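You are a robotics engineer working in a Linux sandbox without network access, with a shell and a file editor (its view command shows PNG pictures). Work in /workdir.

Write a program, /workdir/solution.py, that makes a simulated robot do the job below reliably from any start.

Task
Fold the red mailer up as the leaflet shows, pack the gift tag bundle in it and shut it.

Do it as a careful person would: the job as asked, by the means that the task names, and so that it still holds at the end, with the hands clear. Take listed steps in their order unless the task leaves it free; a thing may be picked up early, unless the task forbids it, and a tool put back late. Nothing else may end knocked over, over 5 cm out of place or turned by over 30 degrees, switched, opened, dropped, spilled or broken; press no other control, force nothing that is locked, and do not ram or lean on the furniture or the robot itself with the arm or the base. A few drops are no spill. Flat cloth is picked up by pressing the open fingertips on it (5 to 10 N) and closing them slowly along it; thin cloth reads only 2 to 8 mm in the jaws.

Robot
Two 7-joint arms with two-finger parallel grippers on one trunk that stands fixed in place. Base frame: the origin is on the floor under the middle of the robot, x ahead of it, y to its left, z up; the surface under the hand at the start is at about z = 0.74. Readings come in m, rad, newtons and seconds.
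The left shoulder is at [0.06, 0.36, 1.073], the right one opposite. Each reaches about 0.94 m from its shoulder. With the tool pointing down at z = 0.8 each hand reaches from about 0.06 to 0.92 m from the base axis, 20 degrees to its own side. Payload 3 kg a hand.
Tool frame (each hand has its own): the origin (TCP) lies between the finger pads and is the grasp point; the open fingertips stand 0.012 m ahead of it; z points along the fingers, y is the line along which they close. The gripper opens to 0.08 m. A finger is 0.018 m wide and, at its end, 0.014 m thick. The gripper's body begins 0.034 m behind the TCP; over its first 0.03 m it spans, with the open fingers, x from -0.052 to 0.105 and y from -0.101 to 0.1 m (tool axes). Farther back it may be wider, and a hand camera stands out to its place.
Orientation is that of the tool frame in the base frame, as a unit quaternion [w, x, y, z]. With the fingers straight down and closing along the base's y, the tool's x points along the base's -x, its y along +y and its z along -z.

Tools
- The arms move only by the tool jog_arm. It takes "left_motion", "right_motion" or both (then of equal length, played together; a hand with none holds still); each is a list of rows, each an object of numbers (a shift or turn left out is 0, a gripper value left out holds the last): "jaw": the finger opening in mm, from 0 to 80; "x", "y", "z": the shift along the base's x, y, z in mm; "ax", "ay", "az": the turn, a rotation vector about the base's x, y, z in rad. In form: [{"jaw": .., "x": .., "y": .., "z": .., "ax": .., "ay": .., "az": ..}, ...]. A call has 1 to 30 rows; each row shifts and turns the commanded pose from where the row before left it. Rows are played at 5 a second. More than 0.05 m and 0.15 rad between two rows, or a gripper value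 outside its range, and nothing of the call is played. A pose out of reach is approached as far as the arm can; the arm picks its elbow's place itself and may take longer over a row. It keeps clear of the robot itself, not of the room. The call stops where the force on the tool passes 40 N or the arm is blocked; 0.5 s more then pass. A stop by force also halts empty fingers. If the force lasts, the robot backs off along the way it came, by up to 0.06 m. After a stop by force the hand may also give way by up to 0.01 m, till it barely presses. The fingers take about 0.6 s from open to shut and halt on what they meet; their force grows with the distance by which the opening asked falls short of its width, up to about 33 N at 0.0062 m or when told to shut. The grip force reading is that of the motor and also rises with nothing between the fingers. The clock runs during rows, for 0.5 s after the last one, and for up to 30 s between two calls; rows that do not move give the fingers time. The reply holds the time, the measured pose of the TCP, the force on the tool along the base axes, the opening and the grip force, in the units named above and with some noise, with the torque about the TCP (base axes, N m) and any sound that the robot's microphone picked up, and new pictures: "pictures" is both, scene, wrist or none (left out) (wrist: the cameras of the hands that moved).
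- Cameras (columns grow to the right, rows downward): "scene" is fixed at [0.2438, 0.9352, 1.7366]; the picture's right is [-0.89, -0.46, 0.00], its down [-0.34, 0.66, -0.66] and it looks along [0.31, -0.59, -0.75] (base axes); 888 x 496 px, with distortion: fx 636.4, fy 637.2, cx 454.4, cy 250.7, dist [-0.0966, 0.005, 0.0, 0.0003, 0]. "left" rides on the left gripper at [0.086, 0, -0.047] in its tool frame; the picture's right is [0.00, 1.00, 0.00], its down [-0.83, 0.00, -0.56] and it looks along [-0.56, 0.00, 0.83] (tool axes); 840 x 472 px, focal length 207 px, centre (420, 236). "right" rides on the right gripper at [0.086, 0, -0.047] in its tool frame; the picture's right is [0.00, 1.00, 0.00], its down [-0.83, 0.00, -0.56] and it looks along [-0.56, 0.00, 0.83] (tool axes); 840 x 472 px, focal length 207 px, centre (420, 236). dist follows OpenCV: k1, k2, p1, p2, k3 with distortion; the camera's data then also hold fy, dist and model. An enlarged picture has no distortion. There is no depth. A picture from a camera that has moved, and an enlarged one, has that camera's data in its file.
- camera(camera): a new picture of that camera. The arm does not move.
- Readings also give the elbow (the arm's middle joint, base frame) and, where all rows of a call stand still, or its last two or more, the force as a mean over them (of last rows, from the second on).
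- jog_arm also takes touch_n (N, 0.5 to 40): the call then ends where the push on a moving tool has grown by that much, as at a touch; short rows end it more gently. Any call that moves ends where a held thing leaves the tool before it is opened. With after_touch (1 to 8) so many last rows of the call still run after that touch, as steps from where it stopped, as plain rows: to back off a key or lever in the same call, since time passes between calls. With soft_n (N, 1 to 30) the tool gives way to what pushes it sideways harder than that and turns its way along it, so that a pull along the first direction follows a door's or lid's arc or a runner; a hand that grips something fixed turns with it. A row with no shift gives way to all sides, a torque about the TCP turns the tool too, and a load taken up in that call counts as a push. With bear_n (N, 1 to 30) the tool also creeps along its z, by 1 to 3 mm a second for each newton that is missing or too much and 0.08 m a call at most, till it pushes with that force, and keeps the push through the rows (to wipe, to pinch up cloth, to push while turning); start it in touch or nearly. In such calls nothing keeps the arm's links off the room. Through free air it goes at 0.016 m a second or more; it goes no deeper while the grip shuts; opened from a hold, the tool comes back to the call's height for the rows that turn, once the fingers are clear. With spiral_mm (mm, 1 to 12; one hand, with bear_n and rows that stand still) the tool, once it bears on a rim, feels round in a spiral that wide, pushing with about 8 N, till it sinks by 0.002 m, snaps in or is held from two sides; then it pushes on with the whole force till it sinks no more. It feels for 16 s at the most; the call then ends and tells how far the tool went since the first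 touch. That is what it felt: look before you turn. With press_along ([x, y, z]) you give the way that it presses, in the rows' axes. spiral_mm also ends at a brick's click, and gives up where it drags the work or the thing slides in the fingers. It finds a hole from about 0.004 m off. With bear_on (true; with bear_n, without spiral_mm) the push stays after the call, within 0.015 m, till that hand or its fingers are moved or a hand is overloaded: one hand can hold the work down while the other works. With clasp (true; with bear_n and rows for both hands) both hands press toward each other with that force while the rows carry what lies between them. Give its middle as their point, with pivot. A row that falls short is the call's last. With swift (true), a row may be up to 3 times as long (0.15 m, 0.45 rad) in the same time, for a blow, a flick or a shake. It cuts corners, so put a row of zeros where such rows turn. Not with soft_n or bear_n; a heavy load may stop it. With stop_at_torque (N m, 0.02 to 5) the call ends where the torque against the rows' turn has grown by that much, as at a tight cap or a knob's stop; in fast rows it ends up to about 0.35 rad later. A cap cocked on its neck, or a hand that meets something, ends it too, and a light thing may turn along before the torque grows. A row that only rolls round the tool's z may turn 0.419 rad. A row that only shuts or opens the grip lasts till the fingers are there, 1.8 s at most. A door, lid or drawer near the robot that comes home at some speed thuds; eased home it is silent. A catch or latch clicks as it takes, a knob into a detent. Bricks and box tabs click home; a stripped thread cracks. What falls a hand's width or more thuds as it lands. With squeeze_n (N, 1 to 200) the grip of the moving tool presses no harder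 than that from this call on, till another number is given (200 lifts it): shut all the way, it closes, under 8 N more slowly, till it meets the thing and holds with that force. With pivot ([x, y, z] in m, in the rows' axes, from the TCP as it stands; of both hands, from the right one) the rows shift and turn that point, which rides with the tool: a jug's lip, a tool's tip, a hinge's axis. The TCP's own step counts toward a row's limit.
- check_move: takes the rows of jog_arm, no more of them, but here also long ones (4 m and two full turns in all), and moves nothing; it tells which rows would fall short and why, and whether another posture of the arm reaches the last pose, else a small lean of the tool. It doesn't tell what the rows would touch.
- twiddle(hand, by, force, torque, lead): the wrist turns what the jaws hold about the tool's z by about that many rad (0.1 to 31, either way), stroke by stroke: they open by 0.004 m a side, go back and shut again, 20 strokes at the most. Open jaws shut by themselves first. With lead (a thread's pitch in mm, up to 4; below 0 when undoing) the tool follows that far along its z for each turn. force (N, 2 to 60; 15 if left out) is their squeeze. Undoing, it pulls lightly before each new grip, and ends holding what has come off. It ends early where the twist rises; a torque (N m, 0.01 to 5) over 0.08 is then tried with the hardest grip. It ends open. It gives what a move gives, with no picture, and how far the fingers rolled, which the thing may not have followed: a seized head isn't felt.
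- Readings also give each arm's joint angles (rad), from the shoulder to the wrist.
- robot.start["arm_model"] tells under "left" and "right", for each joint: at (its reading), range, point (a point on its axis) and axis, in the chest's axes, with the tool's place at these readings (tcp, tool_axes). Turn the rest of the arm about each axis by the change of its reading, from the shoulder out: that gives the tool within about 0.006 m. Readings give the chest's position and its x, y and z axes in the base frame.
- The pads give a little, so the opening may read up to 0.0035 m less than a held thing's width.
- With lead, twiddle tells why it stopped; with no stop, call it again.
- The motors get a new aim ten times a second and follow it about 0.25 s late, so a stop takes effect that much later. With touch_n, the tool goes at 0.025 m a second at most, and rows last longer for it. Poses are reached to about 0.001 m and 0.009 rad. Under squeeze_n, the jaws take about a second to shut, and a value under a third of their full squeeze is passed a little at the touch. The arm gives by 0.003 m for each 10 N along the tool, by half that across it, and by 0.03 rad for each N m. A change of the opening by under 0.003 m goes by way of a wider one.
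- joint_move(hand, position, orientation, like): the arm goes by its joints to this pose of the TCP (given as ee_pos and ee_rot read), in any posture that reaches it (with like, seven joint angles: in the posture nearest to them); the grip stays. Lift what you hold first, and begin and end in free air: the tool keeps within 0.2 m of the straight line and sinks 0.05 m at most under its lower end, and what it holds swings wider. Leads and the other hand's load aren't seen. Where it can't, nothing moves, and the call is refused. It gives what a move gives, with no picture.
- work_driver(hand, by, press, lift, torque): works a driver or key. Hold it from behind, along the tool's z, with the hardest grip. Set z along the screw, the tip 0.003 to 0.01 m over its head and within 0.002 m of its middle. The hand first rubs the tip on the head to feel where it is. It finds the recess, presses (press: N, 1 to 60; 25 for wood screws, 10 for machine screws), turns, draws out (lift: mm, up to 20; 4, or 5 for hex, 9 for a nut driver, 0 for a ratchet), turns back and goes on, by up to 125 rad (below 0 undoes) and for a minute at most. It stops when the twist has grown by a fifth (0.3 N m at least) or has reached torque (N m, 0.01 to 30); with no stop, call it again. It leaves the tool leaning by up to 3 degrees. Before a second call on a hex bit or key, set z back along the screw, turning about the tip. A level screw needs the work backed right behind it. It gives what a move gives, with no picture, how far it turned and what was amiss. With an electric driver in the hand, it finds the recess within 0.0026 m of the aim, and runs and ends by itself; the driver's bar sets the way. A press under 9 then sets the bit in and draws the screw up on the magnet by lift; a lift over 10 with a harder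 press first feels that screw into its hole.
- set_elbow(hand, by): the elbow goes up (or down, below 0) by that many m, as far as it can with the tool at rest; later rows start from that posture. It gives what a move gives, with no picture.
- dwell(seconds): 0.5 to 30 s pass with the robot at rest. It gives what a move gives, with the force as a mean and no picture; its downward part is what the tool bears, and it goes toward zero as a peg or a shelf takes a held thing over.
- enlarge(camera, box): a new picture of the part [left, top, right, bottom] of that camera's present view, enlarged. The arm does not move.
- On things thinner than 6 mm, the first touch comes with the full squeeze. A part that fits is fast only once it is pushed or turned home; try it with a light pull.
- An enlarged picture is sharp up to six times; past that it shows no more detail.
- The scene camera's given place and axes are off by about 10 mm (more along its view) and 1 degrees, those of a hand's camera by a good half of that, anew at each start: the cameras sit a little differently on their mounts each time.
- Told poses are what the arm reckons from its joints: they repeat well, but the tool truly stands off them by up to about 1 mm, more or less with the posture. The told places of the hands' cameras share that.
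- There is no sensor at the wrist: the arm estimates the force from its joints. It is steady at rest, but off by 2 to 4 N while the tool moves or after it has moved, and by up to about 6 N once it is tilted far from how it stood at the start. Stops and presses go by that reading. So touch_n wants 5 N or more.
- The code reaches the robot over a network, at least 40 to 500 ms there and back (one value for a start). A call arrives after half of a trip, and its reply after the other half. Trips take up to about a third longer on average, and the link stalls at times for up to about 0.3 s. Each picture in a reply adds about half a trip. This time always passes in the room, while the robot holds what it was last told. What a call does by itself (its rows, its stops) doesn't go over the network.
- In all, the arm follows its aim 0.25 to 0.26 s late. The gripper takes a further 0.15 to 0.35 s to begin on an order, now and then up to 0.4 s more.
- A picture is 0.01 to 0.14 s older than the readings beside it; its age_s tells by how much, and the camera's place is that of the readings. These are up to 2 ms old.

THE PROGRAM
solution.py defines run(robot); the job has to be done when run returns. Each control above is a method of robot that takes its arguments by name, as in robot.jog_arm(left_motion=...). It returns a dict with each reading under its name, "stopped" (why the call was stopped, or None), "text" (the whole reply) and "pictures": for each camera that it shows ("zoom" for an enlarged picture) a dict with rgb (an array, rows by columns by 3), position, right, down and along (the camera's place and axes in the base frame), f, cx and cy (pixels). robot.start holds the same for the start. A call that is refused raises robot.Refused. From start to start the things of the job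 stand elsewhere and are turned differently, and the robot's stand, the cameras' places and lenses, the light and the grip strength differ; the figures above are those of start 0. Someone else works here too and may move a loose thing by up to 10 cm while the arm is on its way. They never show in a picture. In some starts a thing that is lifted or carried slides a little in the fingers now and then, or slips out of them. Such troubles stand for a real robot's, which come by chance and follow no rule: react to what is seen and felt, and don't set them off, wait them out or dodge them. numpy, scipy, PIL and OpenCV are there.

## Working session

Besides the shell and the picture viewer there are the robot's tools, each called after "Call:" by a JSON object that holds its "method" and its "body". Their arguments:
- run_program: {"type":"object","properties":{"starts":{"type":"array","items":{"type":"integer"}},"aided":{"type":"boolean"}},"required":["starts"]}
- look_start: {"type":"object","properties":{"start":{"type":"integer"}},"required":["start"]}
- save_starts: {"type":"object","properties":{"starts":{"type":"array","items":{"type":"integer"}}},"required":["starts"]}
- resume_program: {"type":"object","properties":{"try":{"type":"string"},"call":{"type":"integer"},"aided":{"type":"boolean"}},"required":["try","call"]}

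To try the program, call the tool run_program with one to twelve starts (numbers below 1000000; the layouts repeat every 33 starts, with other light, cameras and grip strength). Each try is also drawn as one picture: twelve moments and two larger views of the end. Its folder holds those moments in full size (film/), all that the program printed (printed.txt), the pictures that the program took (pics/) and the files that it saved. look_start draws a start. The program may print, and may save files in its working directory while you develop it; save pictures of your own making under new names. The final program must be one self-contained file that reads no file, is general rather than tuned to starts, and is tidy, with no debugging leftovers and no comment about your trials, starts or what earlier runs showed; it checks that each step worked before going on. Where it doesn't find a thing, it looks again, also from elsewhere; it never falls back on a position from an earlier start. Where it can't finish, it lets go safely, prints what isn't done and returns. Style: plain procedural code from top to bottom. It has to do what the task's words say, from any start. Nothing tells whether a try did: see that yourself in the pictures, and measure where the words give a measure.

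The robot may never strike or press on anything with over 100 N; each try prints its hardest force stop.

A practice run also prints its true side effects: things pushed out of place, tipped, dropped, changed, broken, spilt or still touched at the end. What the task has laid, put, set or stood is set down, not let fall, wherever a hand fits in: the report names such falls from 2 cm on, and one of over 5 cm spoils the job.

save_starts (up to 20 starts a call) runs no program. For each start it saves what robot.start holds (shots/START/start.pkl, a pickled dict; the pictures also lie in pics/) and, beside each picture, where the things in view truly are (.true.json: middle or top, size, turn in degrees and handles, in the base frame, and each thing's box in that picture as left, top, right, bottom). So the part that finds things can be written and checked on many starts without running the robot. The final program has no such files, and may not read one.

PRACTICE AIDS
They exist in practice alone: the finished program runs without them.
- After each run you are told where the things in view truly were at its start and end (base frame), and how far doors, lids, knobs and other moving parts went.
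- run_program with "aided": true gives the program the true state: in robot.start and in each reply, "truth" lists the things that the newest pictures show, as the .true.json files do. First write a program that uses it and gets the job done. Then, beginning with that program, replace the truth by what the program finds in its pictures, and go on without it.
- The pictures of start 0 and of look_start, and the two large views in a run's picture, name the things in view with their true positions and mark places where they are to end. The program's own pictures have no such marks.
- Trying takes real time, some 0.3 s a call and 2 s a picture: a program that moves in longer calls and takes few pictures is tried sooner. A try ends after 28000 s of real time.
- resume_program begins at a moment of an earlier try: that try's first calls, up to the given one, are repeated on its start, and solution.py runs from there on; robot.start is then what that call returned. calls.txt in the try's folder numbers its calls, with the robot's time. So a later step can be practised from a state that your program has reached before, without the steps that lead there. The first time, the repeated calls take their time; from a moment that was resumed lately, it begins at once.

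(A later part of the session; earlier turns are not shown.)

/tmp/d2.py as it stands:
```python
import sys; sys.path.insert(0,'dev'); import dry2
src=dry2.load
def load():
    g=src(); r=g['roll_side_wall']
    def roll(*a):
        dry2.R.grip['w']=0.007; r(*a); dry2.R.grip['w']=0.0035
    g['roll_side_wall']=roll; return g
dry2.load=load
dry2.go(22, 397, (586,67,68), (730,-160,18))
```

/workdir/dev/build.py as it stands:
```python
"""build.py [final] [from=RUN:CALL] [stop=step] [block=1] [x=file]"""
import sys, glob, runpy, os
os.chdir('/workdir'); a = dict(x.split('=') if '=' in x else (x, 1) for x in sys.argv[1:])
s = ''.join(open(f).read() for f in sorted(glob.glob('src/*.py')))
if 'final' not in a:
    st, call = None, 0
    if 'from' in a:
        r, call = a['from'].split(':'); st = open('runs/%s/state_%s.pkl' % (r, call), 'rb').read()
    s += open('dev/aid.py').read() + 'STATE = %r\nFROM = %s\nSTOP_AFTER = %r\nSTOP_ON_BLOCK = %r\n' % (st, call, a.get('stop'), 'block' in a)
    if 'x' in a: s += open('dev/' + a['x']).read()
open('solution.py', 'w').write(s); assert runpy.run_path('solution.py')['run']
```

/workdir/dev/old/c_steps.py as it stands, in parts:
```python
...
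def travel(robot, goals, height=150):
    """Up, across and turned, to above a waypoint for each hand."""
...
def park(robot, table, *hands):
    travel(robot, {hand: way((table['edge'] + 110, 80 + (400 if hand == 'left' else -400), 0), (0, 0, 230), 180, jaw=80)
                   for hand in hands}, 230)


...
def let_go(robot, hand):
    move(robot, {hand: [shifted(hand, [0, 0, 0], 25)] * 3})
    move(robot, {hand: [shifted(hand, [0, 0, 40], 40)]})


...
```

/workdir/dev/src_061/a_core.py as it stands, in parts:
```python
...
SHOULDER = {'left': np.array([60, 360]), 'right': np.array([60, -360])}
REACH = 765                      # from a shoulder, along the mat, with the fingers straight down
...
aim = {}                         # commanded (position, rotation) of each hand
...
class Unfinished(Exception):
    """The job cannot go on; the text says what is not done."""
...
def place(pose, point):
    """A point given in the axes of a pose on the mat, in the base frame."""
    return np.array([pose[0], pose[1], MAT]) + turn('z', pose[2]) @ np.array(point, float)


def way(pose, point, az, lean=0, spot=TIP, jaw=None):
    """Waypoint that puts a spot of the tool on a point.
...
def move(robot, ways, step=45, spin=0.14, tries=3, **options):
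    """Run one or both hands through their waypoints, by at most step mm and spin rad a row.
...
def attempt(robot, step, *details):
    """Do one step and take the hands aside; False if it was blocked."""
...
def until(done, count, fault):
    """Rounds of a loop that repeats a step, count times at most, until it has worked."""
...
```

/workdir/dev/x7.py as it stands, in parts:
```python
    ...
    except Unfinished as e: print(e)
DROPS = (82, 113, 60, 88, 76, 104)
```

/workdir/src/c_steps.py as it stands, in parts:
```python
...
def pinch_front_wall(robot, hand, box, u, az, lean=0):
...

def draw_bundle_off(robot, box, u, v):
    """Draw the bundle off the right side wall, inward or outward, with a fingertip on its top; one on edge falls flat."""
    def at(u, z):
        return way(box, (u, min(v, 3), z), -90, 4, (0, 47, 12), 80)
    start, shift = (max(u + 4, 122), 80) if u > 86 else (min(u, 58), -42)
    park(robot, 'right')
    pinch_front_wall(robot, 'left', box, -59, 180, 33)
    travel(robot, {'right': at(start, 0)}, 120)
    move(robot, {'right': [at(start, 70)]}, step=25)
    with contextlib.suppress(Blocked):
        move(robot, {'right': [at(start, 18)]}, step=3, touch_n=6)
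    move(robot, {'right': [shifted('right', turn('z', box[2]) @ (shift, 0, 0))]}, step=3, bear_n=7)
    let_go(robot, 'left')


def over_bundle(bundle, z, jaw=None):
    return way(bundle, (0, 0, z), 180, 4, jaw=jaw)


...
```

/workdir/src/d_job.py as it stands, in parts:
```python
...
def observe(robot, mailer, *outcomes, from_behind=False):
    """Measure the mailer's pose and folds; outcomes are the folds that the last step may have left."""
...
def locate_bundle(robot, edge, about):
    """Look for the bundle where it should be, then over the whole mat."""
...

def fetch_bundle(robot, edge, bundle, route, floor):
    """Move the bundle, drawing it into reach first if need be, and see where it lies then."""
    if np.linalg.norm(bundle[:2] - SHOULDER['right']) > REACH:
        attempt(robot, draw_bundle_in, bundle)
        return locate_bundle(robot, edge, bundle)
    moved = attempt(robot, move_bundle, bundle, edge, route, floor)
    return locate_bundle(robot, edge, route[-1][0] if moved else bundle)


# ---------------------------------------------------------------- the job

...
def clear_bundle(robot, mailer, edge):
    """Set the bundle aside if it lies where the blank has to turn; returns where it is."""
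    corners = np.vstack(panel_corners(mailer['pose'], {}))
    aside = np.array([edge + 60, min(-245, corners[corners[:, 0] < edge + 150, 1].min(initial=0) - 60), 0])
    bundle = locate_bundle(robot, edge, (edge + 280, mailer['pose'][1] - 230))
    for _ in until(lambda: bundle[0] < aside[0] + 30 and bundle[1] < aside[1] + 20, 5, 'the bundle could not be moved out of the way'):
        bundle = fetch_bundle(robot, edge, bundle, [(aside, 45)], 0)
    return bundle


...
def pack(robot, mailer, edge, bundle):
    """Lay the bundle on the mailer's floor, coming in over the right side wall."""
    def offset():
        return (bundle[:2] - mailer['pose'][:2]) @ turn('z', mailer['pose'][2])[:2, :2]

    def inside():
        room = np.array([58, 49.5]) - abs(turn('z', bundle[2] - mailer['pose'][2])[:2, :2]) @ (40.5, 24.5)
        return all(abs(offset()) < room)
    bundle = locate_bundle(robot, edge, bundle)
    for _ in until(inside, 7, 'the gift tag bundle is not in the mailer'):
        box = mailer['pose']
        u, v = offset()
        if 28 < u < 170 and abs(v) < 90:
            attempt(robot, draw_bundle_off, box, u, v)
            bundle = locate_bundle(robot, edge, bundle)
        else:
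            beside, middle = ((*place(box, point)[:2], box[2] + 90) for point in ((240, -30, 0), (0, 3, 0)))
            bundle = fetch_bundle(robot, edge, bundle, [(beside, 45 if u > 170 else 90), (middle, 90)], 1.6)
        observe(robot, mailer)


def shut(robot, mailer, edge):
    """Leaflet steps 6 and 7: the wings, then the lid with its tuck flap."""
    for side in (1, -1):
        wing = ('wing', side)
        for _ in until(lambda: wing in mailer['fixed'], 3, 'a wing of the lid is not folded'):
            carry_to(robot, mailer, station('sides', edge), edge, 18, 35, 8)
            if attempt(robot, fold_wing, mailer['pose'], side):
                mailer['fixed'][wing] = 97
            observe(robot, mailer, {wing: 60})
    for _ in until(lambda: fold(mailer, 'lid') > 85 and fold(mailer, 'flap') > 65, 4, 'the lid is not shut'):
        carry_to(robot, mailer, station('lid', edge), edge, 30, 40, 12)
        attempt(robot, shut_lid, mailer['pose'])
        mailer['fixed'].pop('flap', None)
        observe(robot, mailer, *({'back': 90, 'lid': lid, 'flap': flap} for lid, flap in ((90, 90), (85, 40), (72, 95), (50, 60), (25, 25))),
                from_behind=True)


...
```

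```bash
cd /workdir; grep  "TRUE\|DROPPED\|PACKED\|BLOCKED\|STOPPED\|draw_bundle_off:1" $(ls -d runs/*_start55 | tail -1)/log.txt | grep -v "as much as" | uniq | sed 's/| bwa.*\[/[/; s/| [bfl].*=[-0-9]*//' | cut -c1-150
```

```text
* TRUE bundle uvz [261.5 -191.2 11.0] yaw -2 tilt 0 box [637.0 24.0 -88.0]
* TRUE bundle uvz [0.0 1.0 13.0] yaw -2 tilt 0 box [637.0 24.0 -88.0]
* PACKED
* TRUE bundle uvz [0.0 1.0 13.0] yaw -2 tilt 0 box [637.0 24.0 -88.0]
* DROPPED at 82
* TRUE bundle uvz [82.8 -6.9 63.0] yaw 1 tilt 2 box [637.0 26.0 -88.0]
  draw_bundle_off:10 #295 t=668 L[-53.3 -53.2 26.8] f[-3 -1 -2] w1.8 R[168.9 3.6 34.8] f[1 1 -0] [-1 0 1] y1 t0
  draw_bundle_off:11 #296 t=672 L[-52.9 -53.2 26.9] f[-0 0 -2] w1.8 R[216.5 4.2 1.1] f[0 0 -2] [-1 0 1] y-0 t0
* STOPPED stopped in row 19 (right hand): the force on the tool passed its limit at 40 N (the readin [0.03 0.66 0.43 2.10 0.94 0.34 -2.07] [0.23 0.70 
* BLOCKED draw_bundle_off
* TRUE bundle uvz [106.6 -12.7 24.0] yaw -5 tilt 90 box [639.0 29.0 -88.0]
  draw_bundle_off:10 #313 t=709 L[-52.9 -54.6 26.7] f[-1 -1 -0] w1.8 R[168.8 -6.5 50.2] f[-1 0 -1] [-0 -1 1] y0 t0
  draw_bundle_off:11 #314 t=715 L[-52.8 -54.6 26.8] f[-2 -1 -1] w1.8 R[245.0 -4.0 1.1] f[2 -2 -2] [-0 -1 1] y0 t0
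* STOPPED stopped in row 27 (right hand): the force on the tool passed its limit at 40 N (the readin [0.03 0.66 0.43 2.10 0.95 0.34 -2.07] [0.17 0.69 
* BLOCKED draw_bundle_off
* TRUE bundle uvz [123.4 -14.5 11.0] yaw -1 tilt 180 box [639.0 30.0 -87.0]
  draw_bundle_off:10 #332 t=756 L[-52.2 -53.5 26.6] f[0 -0 -1] w1.8 R[174.6 -12.0 22.6] f[2 -1 -1] [-2 -0 1] y-0 t0
  draw_bundle_off:11 #333 t=762 L[-52.4 -53.6 26.7] f[-1 -0 -2] w1.8 R[253.2 -9.8 21.5] f[-5 -0 7] [-2 -0 1] y-0 t0
* TRUE bundle uvz [207.6 -13.9 11.0] yaw -2 tilt 180 box [640.0 33.0 -87.0]
* TRUE bundle uvz [-1.8 3.1 13.0] yaw 1 tilt 180 box [640.0 33.0 -87.0]
* PACKED
* TRUE bundle uvz [-1.8 3.1 13.0] yaw 1 tilt 180 box [640.0 33.0 -87.0]
* DROPPED at 113
* TRUE bundle uvz [111.9 -4.9 11.0] yaw -1 tilt 180 box [640.0 36.0 -87.0]
  draw_bundle_off:10 #385 t=870 L[-52.5 -54.0 26.8] f[-2 1 -2] w1.8 R[173.4 -4.7 22.5] f[-1 0 0] [-1 -0 1] y-0 t0
  draw_bundle_off:11 #386 t=876 L[-52.5 -54.1 26.9] f[0 1 -1] w1.8 R[252.5 -3.0 22.2] f[-4 -1 7] [-1 -0 1] y-0 t0
* TRUE bundle uvz [195.1 -3.2 11.0] yaw -1 tilt 180 box [640.0 39.0 -87.0]
* TRUE bundle uvz [-1.9 1.1 13.0] yaw 0 tilt 180 box [641.0 39.0 -87.0]
* PACKED
* TRUE bundle uvz [-1.9 1.1 13.0] yaw 0 tilt 180 box [641.0 39.0 -87.0]
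* DROPPED at 60
* TRUE bundle uvz [8.5 -9.5 13.0] yaw 5 tilt 0 box [640.0 40.0 -87.0]
* PACKED
* TRUE bundle uvz [8.5 -9.5 13.0] yaw 5 tilt 0 box [640.0 40.0 -87.0]
* DROPPED at 88
* TRUE bundle uvz [133.6 -11.0 11.0] yaw 1 tilt 180 box [640.0 40.0 -87.0]
  draw_bundle_off:10 #455 t=1015 L[-52.2 -53.5 26.9] f[-1 0 -1] w1.8 R[185.1 -8.9 22.8] f[-1 -0 -2] [-1 -0 1] y0 t0
  draw_bundle_off:11 #456 t=1021 L[-52.2 -53.6 27.0] f[-1 1 -1] w1.8 R[264.2 -7.7 22.2] f[-5 -0 8] [-1 -1 1] y-1 t0
* TRUE bundle uvz [215.7 -11.3 11.0] yaw 0 tilt 180 box [641.0 41.0 -87.0]
* TRUE bundle uvz [-1.9 2.1 13.0] yaw 1 tilt 180 box [641.0 41.0 -87.0]
* PACKED
* TRUE bundle uvz [-1.9 2.1 13.0] yaw 1 tilt 180 box [641.0 41.0 -87.0]
* DROPPED at 76
* TRUE bundle uvz [63.7 -8.3 26.0] yaw 1 tilt 90 box [641.0 43.0 -87.0]
  draw_bundle_off:10 #509 t=1131 L[-53.7 -53.2 27.1] f[-1 -1 -1] w1.8 R[104.6 2.6 52.1] f[1 0 -1] [-3 0 1] y0 t0
  draw_bundle_off:11 #510 t=1134 L[-53.6 -53.0 27.2] f[-1 -0 -2] w1.8 R[62.6 2.7 40.8] f[2 -2 -1] [-3 0 1] y0 t0
* TRUE bundle uvz [48.6 -7.4 13.0] yaw 2 tilt 0 box [643.0 46.0 -86.0]
  draw_bundle_off:10 #524 t=1169 L[-52.6 -53.8 26.9] f[-1 -1 -2] w1.8 R[94.1 -3.0 24.2] f[-1 -1 1] [-1 -1 1] y0 t0
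  draw_bundle_off:11 #525 t=1173 L[-52.6 -53.8 26.9] f[-2 -1 -2] w1.8 R[52.8 -1.6 23.8] f[2 -1 8] [-1 -1 1] y0 t0
* TRUE bundle uvz [8.4 -6.8 13.0] yaw 2 tilt 0 box [644.0 47.0 -85.0]
* PACKED
* TRUE bundle uvz [8.4 -6.8 13.0] yaw 2 tilt 0 box [644.0 47.0 -85.0]
* DROPPED at 104
* TRUE bundle uvz [112.1 -16.9 24.0] yaw -4 tilt 90 box [644.0 48.0 -86.0]
  draw_bundle_off:10 #556 t=1241 L[-52.6 -53.7 26.5] f[-3 -1 -2] w1.8 R[175.6 -9.4 49.7] f[-0 1 0] [-2 -0 1] y0 t0
  draw_bundle_off:11 #557 t=1247 L[-52.7 -53.7 26.6] f[-3 -1 -2] w1.8 R[254.5 -6.9 1.4] f[-8 -0 7] [-2 -0 1] y0 t0
* BLOCKED draw_bundle_off
* TRUE bundle uvz [138.9 -19.2 11.0] yaw 0 tilt 180 box [645.0 51.0 -85.0]
  draw_bundle_off:10 #575 t=1290 L[-52.3 -53.6 27.1] f[-2 1 -1] w1.8 R[188.8 -15.5 22.6] f[1 -1 0] [-1 -0 1] y-0 t0
  draw_bundle_off:11 #576 t=1297 L[-52.4 -53.7 27.1] f[-2 -0 -1] w1.8 R[267.9 -13.1 21.9] f[-4 1 8] [-1 -0 1] y-0 t0
* TRUE bundle uvz [221.2 -18.4 11.0] yaw -1 tilt 180 box [646.0 53.0 -85.0]
* TRUE bundle uvz [-1.9 1.2 13.0] yaw 0 tilt 180 box [646.0 53.0 -85.0]
* PACKED
```

```bash
cd /workdir; python - <<'EOF'
p='src/c_steps.py'; s=open(p).read()
old=s[s.index("def draw_bundle_off"):s.index("def over_bundle")]
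new='''def draw_bundle_off(robot, box, u, v):
    """Draw the bundle off the right side wall, inward or outward, with a fingertip on its top; one on edge falls flat."""
    def at(u, z):
        return way(box, (u, min(v, 3), z), -90, 4, (0, 47, 12), 80)
    start, goal = (max(u + 4, 122), max(u + 50, 205)) if u > 86 else (min(u, 58), 8)
    park(robot, 'right')
    pinch_front_wall(robot, 'left', box, -59, 180, 33)
    travel(robot, {'right': at(start, 0)}, 120)
    move(robot, {'right': [at(start, 80)]}, step=25)
    with contextlib.suppress(Blocked):
        move(robot, {'right': [at(start, 18)]}, step=3, touch_n=6)
    top = aim['right'][0][2] - at(start, 0)[0][2]
    move(robot, {'right': [at(start, top - 3), at(goal, top - 3)]}, step=4)
    let_go(robot, 'left')


'''
s=s.replace(old,new); open(p,'w').write(s)
p='src/d_job.py'; s=open(p).read()
old=s[s.index("def fetch_bundle"):s.index("# ---------------------------------------------------------------- the job")]
new='''def fetch_bundle(robot, edge, bundle, route, floor):
    """Move the bundle, or first draw it into reach; returns where it lies then and whether it was set down as planned."""
    if np.linalg.norm(bundle[:2] - SHOULDER['right']) > REACH:
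        attempt(robot, draw_bundle_in, bundle)
        return locate_bundle(robot, edge, bundle), False
    laid = attempt(robot, move_bundle, bundle, edge, route, floor)
    return locate_bundle(robot, edge, route[-1][0] if laid else bundle), laid


'''
s=s.replace(old,new)
s=s.replace("        bundle = fetch_bundle(robot, edge, bundle, [(aside, 45)], 0)","        bundle, _ = fetch_bundle(robot, edge, bundle, [(aside, 45)], 0)")
old=s[s.index("    for _ in until(inside, 7,"):s.index("def shut(robot")]
new='''    for _ in range(8):
        box, (u, v) = mailer['pose'], offset()
        if 22 < u < 170 and abs(v) < 90:        # no room for a finger between the bundle and the wall
            attempt(robot, draw_bundle_off, box, u, v)
            bundle, laid = locate_bundle(robot, edge, bundle), False
        else:
            beside, middle = ((*place(box, point)[:2], box[2] + 90) for point in ((240, -30, 0), (0, 3, 0)))
            bundle, laid = fetch_bundle(robot, edge, bundle, [(beside, 45 if u > 170 else 90), (middle, 90)], 1.6)
        observe(robot, mailer)
        if laid and inside():
            break
    if not inside():
        raise Unfinished('the gift tag bundle is not in the mailer')


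'''
s=s.replace(old,new); open(p,'w').write(s)
p='dev/x7.py'; s=open(p).read()
s=s.replace("DROPS = (82, 113, 60, 88, 76, 104)","DROPS = (76, 104, 60, 82, 50)")
open(p,'w').write(s)
EOF
python dev/build.py x=x7.py
```

```text
(no output)
```

Call:
{"method": "resume_program", "body": {"try": "061_start55", "call": 249, "aided": true}}

```text
start 55: the program ran to its end; ended at 1288 s after 334 calls; force stops 0; side effects: gift tag bundle was let fall 4 cm into its place; picture: runs/066_start55/film.png
truly, at the start (base frame, m): red mailer middle [0.586, 0.066, 0.741], turned 68.0 degrees; gift tag bundle middle [0.73, -0.16, 0.751], turned -162.0 degrees; red mailer inside top [0.583, 0.068, 0.742], turned 68.0 degrees; red mailer left inner wall middle [0.524, -0.087, 0.741], turned to 0.0 degrees (shut 90.0, open 0.0); red mailer left wall top middle [0.534, -0.062, 0.741], turned to 0.0 degrees (shut 90.0, open 0.0); red mailer right back ear middle [0.555, 0.194, 0.741], turned to 0.0 degrees (shut 90.0, open 0.0); red mailer right inner wall middle [0.648, 0.219, 0.741], turned to 0.0 degrees (shut 90.0, open 0.0); red mailer right lid wing middle [0.476, 0.215, 0.741], turned to 0.0 degrees (shut 90.0, open 0.0); red mailer left outer wall middle [0.545, -0.036, 0.741], turned to -0.0 degrees (shut 90.0, open 0.0); red mailer right wall top middle [0.638, 0.195, 0.741], turned to 0.0 degrees (shut 90.0, open 0.0); red mailer right outer wall middle [0.628, 0.169, 0.741], turned to -0.0 degrees (shut 90.0, open 0.0); red mailer left front ear middle [0.618, -0.061, 0.741], turned to -0.0 degrees (shut 90.0, open 0.0); red mailer left back ear middle [0.475, -0.003, 0.741], turned to 0.0 degrees (shut 90.0, open 0.0); red mailer back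 wall middle [0.513, 0.096, 0.741], turned to -0.0 degrees (shut 90.0, open 0.0); red mailer right front ear middle [0.698, 0.136, 0.741], turned to -0.0 degrees (shut 90.0, open 0.0); red mailer lid middle [0.442, 0.125, 0.741], turned to -0.0 degrees (shut 90.0, open 0.0)
truly, at the end (base frame, m): red mailer middle [0.645, 0.044, 0.741], turned -84.0 degrees; gift tag bundle middle [0.644, 0.045, 0.753], turned -174.0 degrees; red mailer inside top [0.649, 0.044, 0.742], turned -84.0 degrees; reindeer hind leg middle [0.602, -0.54, 0.754], turned -90.0 degrees; red mailer right lid wing middle [0.724, -0.044, 0.844], turned to -0.0 degrees (shut 90.0, open 0.0); brush tree middle [0.612, 0.785, 0.78], turned -90.0 degrees; brush tree middle [0.697, 0.775, 0.78], turned -90.0 degrees; red mailer right wall top middle [0.654, -0.039, 0.791], turned to 87.6 degrees (shut 90.0, open 0.0); red mailer right outer wall middle [0.654, -0.042, 0.766], turned to 89.4 degrees (shut 90.0, open 0.0); red mailer right inner wall middle [0.654, -0.037, 0.767], turned to 91.6 degrees (shut 90.0, open 0.0); lamp post middle [0.517, 0.805, 0.778], turned -90.0 degrees; ribbed rest middle [0.602, -0.625, 0.746], turned 0.0 degrees; red mailer tuck flap middle [0.727, 0.053, 0.915], turned to 0.4 degrees (shut 90.0, open 0.0); red mailer left lid wing middle [0.703, 0.147, 0.844], turned to 0.1 degrees (shut 90.0, open 0.0); red mailer lid middle [0.713, 0.051, 0.842], turned to -6.1 degrees (shut 90.0, open 0.0); red mailer front wall middle [0.592, 0.038, 0.766], turned to 90.1 degrees (shut 90.0, open 0.0)
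truly, parts that move: red mailer left inner wall turns from 90 (shut) to 0 (open) degrees: 0 at the start, 0 to 91.2 on the way, 91.2 at the end; red mailer left wall top turns from 90 (shut) to 0 (open) degrees: 0 at the start, 0 to 88 on the way, 87.9 at the end; red mailer right back ear turns from 90 (shut) to 0 (open) degrees: 0 at the start, 0 to 89.4 on the way, 89.4 at the end; red mailer right inner wall turns from 90 (shut) to 0 (open) degrees: 0 at the start, 0 to 92.2 on the way, 91.6 at the end; red mailer right lid wing turns from 90 (shut) to 0 (open) degrees: 0 at the start, 0 to 0 on the way, -0 at the end; red mailer left outer wall turns from 90 (shut) to 0 (open) degrees: -0 at the start, -0 to 89.4 on the way, 89.4 at the end; red mailer right wall top turns from 90 (shut) to 0 (open) degrees: 0 at the start, 0 to 88.2 on the way, 87.6 at the end; red mailer right outer wall turns from 90 (shut) to 0 (open) degrees: -0 at the start, -0 to 89.5 on the way, 89.4 at the end
```

```bash
cd /workdir; grep  "TRUE\|DROPPED\|PACKED\|BLOCKED\|STOPPED\|draw_bundle_off:12" $(ls -d runs/*_start55 | tail -1)/log.txt | grep -v "as much as" | uniq | sed 's/| bwa.*\[/[/; s/| [bfl].*=[-0-9]*//' | cut -c1-150
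```

```text
* TRUE bundle uvz [261.5 -191.2 11.0] yaw -2 tilt 0 box [637.0 24.0 -88.0]
* TRUE bundle uvz [1.0 -0.0 13.0] yaw -2 tilt 0 box [637.0 24.0 -88.0]
* PACKED
* TRUE bundle uvz [1.0 -0.0 13.0] yaw -2 tilt 0 box [637.0 24.0 -88.0]
* DROPPED at 76
* TRUE bundle uvz [62.8 -6.2 26.0] yaw 5 tilt 90 box [637.0 24.0 -88.0]
  draw_bundle_off:12 #296 t=671 L[-52.3 -52.9 26.8] f[-1 0 -2] w1.8 R[56.1 2.9 49.0] f[0 0 -1] [-1 1 1] y0 t0
* TRUE bundle uvz [28.5 -9.5 13.0] yaw 4 tilt 180 box [640.0 26.0 -87.0]
  draw_bundle_off:12 #311 t=708 L[-52.8 -53.8 26.5] f[-3 -0 -1] w1.8 R[56.1 -4.3 24.2] f[3 -1 5] [-0 -0 1] y-1 t0
* TRUE bundle uvz [10.6 -7.6 13.0] yaw 4 tilt 180 box [640.0 28.0 -87.0]
* TRUE bundle uvz [-1.2 -3.9 13.0] yaw 1 tilt 180 box [640.0 29.0 -87.0]
* PACKED
* TRUE bundle uvz [-1.2 -3.9 13.0] yaw 1 tilt 180 box [640.0 29.0 -87.0]
* DROPPED at 104
* TRUE bundle uvz [110.9 -4.8 24.0] yaw 6 tilt 90 box [640.0 29.0 -87.0]
  draw_bundle_off:12 #364 t=818 L[-53.2 -53.0 26.9] f[-1 -1 -2] w1.8 R[251.7 4.3 47.0] f[-1 -1 -2] [-2 0 1] y0 t0
* TRUE bundle uvz [147.9 -6.3 11.0] yaw 4 tilt 0 box [642.0 32.0 -86.0]
  draw_bundle_off:12 #379 t=856 L[-53.8 -53.7 26.7] f[-2 -1 -1] w1.8 R[251.1 -4.3 22.3] f[-3 -1 5] [-1 -0 1] y-0 t0
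* TRUE bundle uvz [201.1 -6.0 11.0] yaw 3 tilt 0 box [642.0 34.0 -86.0]
* TRUE bundle uvz [-1.0 0.1 13.0] yaw 0 tilt 0 box [642.0 34.0 -86.0]
* PACKED
* TRUE bundle uvz [-1.0 0.1 13.0] yaw 0 tilt 0 box [642.0 34.0 -86.0]
* DROPPED at 60
* TRUE bundle uvz [38.7 -5.7 26.0] yaw -1 tilt 90 box [642.0 34.0 -86.0]
  draw_bundle_off:12 #433 t=967 L[-52.6 -53.3 26.3] f[-1 -2 -2] w1.8 R[53.4 4.0 53.6] f[0 -1 8] [-2 -0 1] y0 t0
* TRUE bundle uvz [1.6 -4.2 13.0] yaw -1 tilt 180 box [643.0 36.0 -85.0]
* TRUE bundle uvz [-0.3 -3.0 13.0] yaw 2 tilt 180 box [643.0 36.0 -85.0]
* PACKED
* TRUE bundle uvz [-0.3 -3.0 13.0] yaw 2 tilt 180 box [643.0 36.0 -85.0]
* DROPPED at 82
* TRUE bundle uvz [64.3 -10.6 26.0] yaw 3 tilt 90 box [643.0 36.0 -85.0]
  draw_bundle_off:12 #486 t=1077 L[-53.7 -52.7 26.3] f[-0 2 -2] w1.8 R[55.9 2.9 48.7] f[0 -1 -3] [-2 0 1] y-0 t0
* TRUE bundle uvz [28.2 -10.5 13.0] yaw 2 tilt 0 box [646.0 39.0 -85.0]
  draw_bundle_off:12 #501 t=1114 L[-52.7 -54.0 26.4] f[-3 0 -1] w1.8 R[56.6 -6.1 24.1] f[3 -0 3] [-0 -1 1] y0 t0
* TRUE bundle uvz [10.8 -12.2 13.0] yaw 1 tilt 0 box [646.0 41.0 -84.0]
* TRUE bundle uvz [-1.7 -6.9 13.0] yaw 0 tilt 0 box [645.0 41.0 -84.0]
* PACKED
* TRUE bundle uvz [-1.7 -6.9 13.0] yaw 0 tilt 0 box [645.0 41.0 -84.0]
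* DROPPED at 50
* TRUE bundle uvz [48.7 -5.1 13.0] yaw 1 tilt 0 box [645.0 41.0 -84.0]
  draw_bundle_off:12 #554 t=1228 L[-53.8 -55.1 26.0] f[-3 -1 -2] w1.8 R[56.8 -1.5 24.3] f[4 -0 4] [-1 -2 1] y-0 t0
* TRUE bundle uvz [8.5 -4.9 13.0] yaw -2 tilt 0 box [645.0 44.0 -84.0]
* TRUE bundle uvz [-1.1 -0.9 13.0] yaw 0 tilt 0 box [645.0 44.0 -84.0]
* PACKED
```

```bash
cd /workdir; tail -22 runs/066_start55/log.txt | sed 's/| bwa.*\[/[/; s/| [bfl].*=[-0-9]*//' | cut -c1-150; grep -n "heard" runs/066_start55/log.txt; grep "move_bundle:17" runs/066_start55/log.txt | cut -c1-90
```

```text
* TRUE bundle uvz [48.7 -5.1 13.0] yaw 1 tilt 0 box [645.0 41.0 -84.0]
  pinch_front_wall:6 #549 t=1215 L[-53.9 -55.0 26.1] f[-1 -1 -1] [-1 -3 1] y-0 t0
  pinch_front_wall:7 #550 t=1216 L[-53.9 -55.0 26.2] f[-1 -1 -2] w1.8 [-1 -2 1] y-0 t0
  draw_bundle_off:8 #552 t=1220 L[-53.6 -54.9 26.3] f[-1 -1 -2] w1.8 R[98.3 -1.9 81.2] f[0 1 -0] [-1 -2 1] y-0 t0
  draw_bundle_off:10 #553 t=1225 L[-53.6 -54.9 26.1] f[-2 -1 -2] w1.8 R[98.3 -1.7 24.6] f[-1 0 -2] [-1 -2 1] y-0 t0
* STOPPED stopped in row 21 (right hand): the force on the tool changed by as much as was asked; the [0.18 0.62 0.26 2.09 1.14 0.39 -2.15] [0.46 0.77 
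  draw_bundle_off:12 #554 t=1228 L[-53.8 -55.1 26.0] f[-3 -1 -2] w1.8 R[56.8 -1.5 24.3] f[4 -0 4] [-1 -2 1] y-0 t0
* bundle #560 [644.3 37.0 2.6] true [641 35 753 4]
* TRUE bundle uvz [8.5 -4.9 13.0] yaw -2 tilt 0 box [645.0 44.0 -84.0]
* seen #563 t=1249 [646.6 44.6 -83.3] sh0.92 err[0.4 -1.7 -0.7] back=87 lid=-9 
* bundle #565 [647.9 34.1 4.8] true [641 35 753 4]
  move_bundle:7 #566 t=1254 R[9.8 0.4 34.6] f[1 0 -2] [0 -2 1] y-1 t0
  move_bundle:8 #567 t=1256 R[10.5 0.1 9.2] f[1 0 -1] [0 -2 1] y-1 t0
  move_bundle:9 #568 t=1258 R[10.7 0.2 9.1] f[1 0 -1] w48.6 [0 -2 1] y-1 t0
  move_bundle:17 #572 t=1266 R[-0.6 3.4 22.0] f[0 -0 -1] w48.6 [0 -2 1] y-1 t0
  set_bundle_down:4 #573 t=1267 R[-0.5 3.4 10.6] f[-1 1 -1] w48.6 [0 -2 1] y-1 t0
  set_bundle_down:5 #574 t=1269 R[-0.5 3.5 10.6] f[-0 1 -0] [0 -2 1] y-1 t0
  move_bundle:20 #575 t=1270 R[0.2 3.1 110.6] f[1 -0 -1] [0 -2 1] y-1 t0
* bundle #580 [645.7 45.3 7.4] true [644 45 753 6]
* TRUE bundle uvz [-1.1 -0.9 13.0] yaw 0 tilt 0 box [645.0 44.0 -84.0]
* seen #583 t=1287 [646.8 44.8 -83.3] sh0.92 err[0.6 -1.9 -0.7] back=87 lid=-9 
* PACKED
  move_bundle:17 #261 t=599 R[-0.5 3.2 22.0] f[-0 -0 -2] w48.6 | bwa=85 fwa=90 l=-6 lbe=89
  move_bundle:17 #328 t=742 R[-0.9 3.8 23.2] f[-1 1 -2] w48.6 | bwa=85 fwa=90 l=-6 liwa=91
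  move_bundle:17 #397 t=890 R[-0.3 3.4 22.4] f[1 -1 -2] w48.6 | bwa=85 fwa=90 l=-6 lbe=89 
  move_bundle:17 #450 t=1002 R[1.0 3.1 21.3] f[1 0 -1] w48.9 | bwa=85 fwa=90 l=-6 liwa=91 
  move_bundle:17 #518 t=1151 R[-1.2 2.9 23.0] f[1 -1 -1] w48.6 | bwa=85 fwa=90 l=-6 liwa=9
  move_bundle:17 #572 t=1266 R[-0.6 3.4 22.0] f[0 -0 -1] w48.6 | bwa=85 fwa=90 l=-6 liwa=9
```

```bash
cd /workdir; python dev/build.py final; wc -l solution.py; python -m pyflakes solution.py 2>&1 | head; awk 'length > 150' solution.py | wc -l; timeout 500 python /tmp/d2.py 2>&1 | tail -8 | cut -c1-200
```

```text
1008 solution.py
python3.13: No module named pyflakes
2
!! roll_side_wall:12<roll:1<close_side:9: arms=15(block/body)
!! roll_side_wall:14<roll:1<close_side:9: arms=9(block/body)
!! roll_side_wall:14<roll:1<close_side:9: arms=9(block/body)
!! roll_side_wall:14<roll:1<close_side:9: arms=9(block/body)
!! roll_side_wall:14<roll:1<close_side:9: arms=11(block/body)
!! roll_side_wall:14<roll:1<close_side:9: arms=16(block/body)
The mailer is folded, packed and shut.
t=685 calls 309
```

Call:
{"method": "run_program", "body": {"starts": [100,101,102,103,104,105,106,107,108,109,110,111]}}

```text
start 100: the program ran to its end; ended at 681 s after 315 calls; force stops 0; side effects: none; picture: runs/067_start100/film.png
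truly, at the start (base frame, m): red mailer middle [0.579, 0.161, 0.741], turned -94.0 degrees; gift tag bundle middle [0.718, -0.128, 0.751], turned -59.0 degrees; red mailer inside top [0.583, 0.161, 0.742], turned -94.0 degrees; red mailer left wall top middle [0.588, 0.299, 0.741], turned to 0.0 degrees (shut 90.0, open 0.0); red mailer left inner wall middle [0.59, 0.326, 0.741], turned to 0.0 degrees (shut 90.0, open 0.0); red mailer left outer wall middle [0.587, 0.272, 0.741], turned to -0.0 degrees (shut 90.0, open 0.0); red mailer left front ear middle [0.509, 0.272, 0.741], turned to -0.0 degrees (shut 90.0, open 0.0); red mailer left back ear middle [0.663, 0.262, 0.741], turned to 0.0 degrees (shut 90.0, open 0.0); red mailer front wall middle [0.501, 0.166, 0.741], turned to 0.0 degrees (shut 90.0, open 0.0); red mailer back wall middle [0.658, 0.156, 0.741], turned to -0.0 degrees (shut 90.0, open 0.0); red mailer left lid wing middle [0.743, 0.247, 0.741], turned to 0.0 degrees (shut 90.0, open 0.0); red mailer lid middle [0.735, 0.151, 0.741], turned to -0.0 degrees (shut 90.0, open 0.0); red mailer right front ear middle [0.496, 0.06, 0.741], turned to -0.0 degrees (shut 90.0, open 0.0); red mailer right outer wall middle [0.572, 0.05, 0.741], turned to -0.0 degrees (shut 90.0, open 0.0); red mailer right back ear middle [0.649, 0.05, 0.741], turned to 0.0 degrees (shut 90.0, open 0.0); red mailer right wall top middle [0.57, 0.023, 0.741], turned to 0.0 degrees (shut 90.0, open 0.0)
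truly, at the end (base frame, m): red mailer middle [0.562, 0.012, 0.741], turned 0.0 degrees; gift tag bundle middle [0.563, 0.015, 0.753], turned 90.0 degrees; red mailer inside top [0.562, 0.016, 0.742], turned 0.0 degrees; reindeer hind leg middle [0.602, -0.49, 0.754], turned -90.0 degrees; reindeer foreleg middle [0.602, -0.547, 0.754], turned -90.0 degrees; ribbed rest middle [0.602, -0.575, 0.746], turned 0.0 degrees; red mailer front wall middle [0.562, -0.042, 0.766], turned to 89.3 degrees (shut 90.0, open 0.0); red mailer tuck flap middle [0.563, -0.04, 0.765], turned to 88.4 degrees (shut 90.0, open 0.0); red mailer right front ear middle [0.646, -0.019, 0.765], turned to 89.5 degrees (shut 90.0, open 0.0); brush tree middle [0.612, 0.835, 0.78], turned -90.0 degrees; brush tree middle [0.697, 0.825, 0.78], turned -90.0 degrees; red mailer right wall top middle [0.646, 0.012, 0.791], turned to 87.4 degrees (shut 90.0, open 0.0); red mailer lid middle [0.562, 0.012, 0.789], turned to 91.1 degrees (shut 90.0, open 0.0); red mailer right lid wing middle [0.637, 0.01, 0.771], turned to 98.5 degrees (shut 90.0, open 0.0); red mailer right inner wall middle [0.643, 0.012, 0.767], turned to 91.8 degrees (shut 90.0, open 0.0); red mailer right outer wall middle [0.648, 0.012, 0.766], turned to 89.5 degrees (shut 90.0, open 0.0)
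truly, parts that move: red mailer left wall top turns from 90 (shut) to 0 (open) degrees: 0 at the start, 0 to 88.9 on the way, 88.7 at the end; red mailer left inner wall turns from 90 (shut) to 0 (open) degrees: 0 at the start, 0 to 108.6 on the way, 90.5 at the end; red mailer left outer wall turns from 90 (shut) to 0 (open) degrees: -0 at the start, -0 to 90.6 on the way, 89.5 at the end; red mailer left front ear turns from 90 (shut) to 0 (open) degrees: -0 at the start, -70.4 to 159.5 on the way, 89.5 at the end; red mailer left back ear turns from 90 (shut) to 0 (open) degrees: 0 at the start, -27.5 to 148.3 on the way, 89.5 at the end; red mailer front wall turns from 90 (shut) to 0 (open) degrees: 0 at the start, -0.8 to 160.8 on the way, 89.3 at the end; red mailer back wall turns from 90 (shut) to 0 (open) degrees: -0 at the start, -0.2 to 152.9 on the way, 91.2 at the end; red mailer left lid wing turns from 90 (shut) to 0 (open) degrees: 0 at the start, 0 to 172 on the way, 99.6 at the end
The mailer is folded, packed and shut.

start 101: the program ran to its end; ended at 855 s after 389 calls; force stops 2, the hardest at 40 N; side effects: tag bundle was dropped, not set down; gift tag bundle was let fall 5 cm into its place; picture: runs/067_start101/film.png
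truly, at the start (base frame, m): red mailer middle [0.529, 0.229, 0.741], turned 25.0 degrees; gift tag bundle middle [0.725, 0.016, 0.751], turned -122.0 degrees; red mailer inside top [0.528, 0.232, 0.742], turned 25.0 degrees; red mailer back wall middle [0.496, 0.3, 0.741], turned to -0.0 degrees (shut 90.0, open 0.0); red mailer left back ear middle [0.4, 0.253, 0.741], turned to 0.0 degrees (shut 90.0, open 0.0); red mailer lid middle [0.463, 0.37, 0.741], turned to -0.0 degrees (shut 90.0, open 0.0); red mailer left lid wing middle [0.375, 0.331, 0.741], turned to 0.0 degrees (shut 90.0, open 0.0); red mailer left outer wall middle [0.429, 0.182, 0.741], turned to -0.0 degrees (shut 90.0, open 0.0); red mailer tuck flap middle [0.432, 0.437, 0.741], turned to 0.0 degrees (shut 90.0, open 0.0); red mailer left wall top middle [0.404, 0.17, 0.741], turned to -0.0 degrees (shut 90.0, open 0.0); red mailer right lid wing middle [0.549, 0.412, 0.741], turned to 0.0 degrees (shut 90.0, open 0.0); red mailer right back ear middle [0.593, 0.344, 0.741], turned to 0.0 degrees (shut 90.0, open 0.0); red mailer left inner wall middle [0.38, 0.159, 0.741], turned to -0.0 degrees (shut 90.0, open 0.0); red mailer front wall middle [0.562, 0.158, 0.741], turned to 0.0 degrees (shut 90.0, open 0.0); red mailer left front ear middle [0.465, 0.114, 0.741], turned to -0.0 degrees (shut 90.0, open 0.0); red mailer right outer wall middle [0.63, 0.276, 0.741], turned to -0.0 degrees (shut 90.0, open 0.0)
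truly, at the end (base frame, m): red mailer middle [0.563, 0.015, 0.741], turned -1.0 degrees; gift tag bundle middle [0.563, 0.017, 0.753], turned -91.0 degrees; red mailer inside top [0.563, 0.019, 0.742], turned -1.0 degrees; reindeer hind leg middle [0.602, -0.439, 0.754], turned -90.0 degrees; reindeer foreleg middle [0.602, -0.497, 0.754], turned -90.0 degrees; ribbed rest middle [0.602, -0.525, 0.746], turned 0.0 degrees; reindeer hind leg middle [0.602, -0.553, 0.754], turned -90.0 degrees; red mailer front wall middle [0.562, -0.039, 0.766], turned to 89.4 degrees (shut 90.0, open 0.0); red mailer tuck flap middle [0.562, -0.037, 0.765], turned to 88.3 degrees (shut 90.0, open 0.0); red mailer right front ear middle [0.646, -0.018, 0.765], turned to 89.5 degrees (shut 90.0, open 0.0); red mailer right wall top middle [0.647, 0.013, 0.791], turned to 87.6 degrees (shut 90.0, open 0.0); red mailer lid middle [0.563, 0.015, 0.789], turned to 91.2 degrees (shut 90.0, open 0.0); red mailer right lid wing middle [0.638, 0.012, 0.771], turned to 100.0 degrees (shut 90.0, open 0.0); red mailer right inner wall middle [0.644, 0.013, 0.767], turned to 91.7 degrees (shut 90.0, open 0.0); red mailer right outer wall middle [0.649, 0.013, 0.766], turned to 89.5 degrees (shut 90.0, open 0.0); red mailer left front ear middle [0.479, -0.014, 0.765], turned to 89.5 degrees (shut 90.0, open 0.0)
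truly, parts that move: red mailer back wall turns from 90 (shut) to 0 (open) degrees: -0 at the start, -0.1 to 153.3 on the way, 91 at the end; red mailer left back ear turns from 90 (shut) to 0 (open) degrees: 0 at the start, -28.7 to 152.6 on the way, 89.5 at the end; red mailer lid turns from 90 (shut) to 0 (open) degrees: -0 at the start, -34.2 to 91.2 on the way, 91.2 at the end; red mailer left lid wing turns from 90 (shut) to 0 (open) degrees: 0 at the start, 0 to 172 on the way, 99.9 at the end; red mailer left outer wall turns from 90 (shut) to 0 (open) degrees: -0 at the start, -0 to 90.5 on the way, 89.5 at the end; red mailer tuck flap turns from 90 (shut) to 0 (open) degrees: 0 at the start, -0.7 to 115.3 on the way, 88.3 at the end; red mailer left wall top turns from 90 (shut) to 0 (open) degrees: -0 at the start, -0 to 101.5 on the way, 89.4 at the end; red mailer right lid wing turns from 90 (shut) to 0 (open) degrees: 0 at the start, -1.4 to 172 on the way, 100 at the end
The mailer is folded, packed and shut.

start 102: the program ran to its end; ended at 745 s after 302 calls; force stops 0; side effects: none; picture: runs/067_start102/film.png
truly, at the start (base frame, m): red mailer middle [0.59, -0.023, 0.741], turned -94.0 degrees; gift tag bundle middle [0.798, -0.225, 0.751], turned -57.0 degrees; red mailer inside top [0.594, -0.023, 0.742], turned -94.0 degrees; red mailer right inner wall middle [0.58, -0.188, 0.741], turned to 0.0 degrees (shut 90.0, open 0.0); red mailer left inner wall middle [0.6, 0.142, 0.741], turned to 0.0 degrees (shut 90.0, open 0.0); red mailer right wall top middle [0.582, -0.161, 0.741], turned to 0.0 degrees (shut 90.0, open 0.0); red mailer left wall top middle [0.599, 0.115, 0.741], turned to 0.0 degrees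 (shut 90.0, open 0.0); red mailer right outer wall middle [0.583, -0.134, 0.741], turned to -0.0 degrees (shut 90.0, open 0.0); red mailer right front ear middle [0.507, -0.125, 0.741], turned to -0.0 degrees (shut 90.0, open 0.0); red mailer left outer wall middle [0.597, 0.088, 0.741], turned to -0.0 degrees (shut 90.0, open 0.0); red mailer left front ear middle [0.52, 0.088, 0.741], turned to -0.0 degrees (shut 90.0, open 0.0); red mailer right back ear middle [0.66, -0.134, 0.741], turned to 0.0 degrees (shut 90.0, open 0.0); red mailer left back ear middle [0.674, 0.079, 0.741], turned to 0.0 degrees (shut 90.0, open 0.0); red mailer left lid wing middle [0.754, 0.063, 0.741], turned to 0.0 degrees (shut 90.0, open 0.0); red mailer right lid wing middle [0.742, -0.128, 0.741], turned to 0.0 degrees (shut 90.0, open 0.0); red mailer front wall middle [0.512, -0.018, 0.741], turned to 0.0 degrees (shut 90.0, open 0.0)
truly, at the end (base frame, m): red mailer middle [0.612, 0.012, 0.741], turned -1.0 degrees; gift tag bundle middle [0.613, 0.018, 0.753], turned 91.0 degrees; red mailer inside top [0.612, 0.016, 0.742], turned -1.0 degrees; brush tree middle [0.662, 0.735, 0.78], turned -90.0 degrees; lamp post middle [0.567, 0.755, 0.778], turned -90.0 degrees; brush tree middle [0.747, 0.725, 0.78], turned -90.0 degrees; reindeer hind leg middle [0.652, -0.59, 0.754], turned -90.0 degrees; red mailer front wall middle [0.611, -0.042, 0.766], turned to 89.4 degrees (shut 90.0, open 0.0); red mailer tuck flap middle [0.611, -0.04, 0.765], turned to 88.3 degrees (shut 90.0, open 0.0); red mailer right front ear middle [0.695, -0.02, 0.765], turned to 89.5 degrees (shut 90.0, open 0.0); reindeer foreleg middle [0.652, -0.647, 0.754], turned -90.0 degrees; red mailer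 lid middle [0.612, 0.012, 0.789], turned to 91.2 degrees (shut 90.0, open 0.0); red mailer left front ear middle [0.528, -0.017, 0.765], turned to 89.5 degrees (shut 90.0, open 0.0); red mailer right wall top middle [0.696, 0.01, 0.791], turned to 87.7 degrees (shut 90.0, open 0.0); little snowman middle [0.547, 0.845, 0.77], turned -90.0 degrees; red mailer right lid wing middle [0.686, 0.009, 0.771], turned to 100.2 degrees (shut 90.0, open 0.0)
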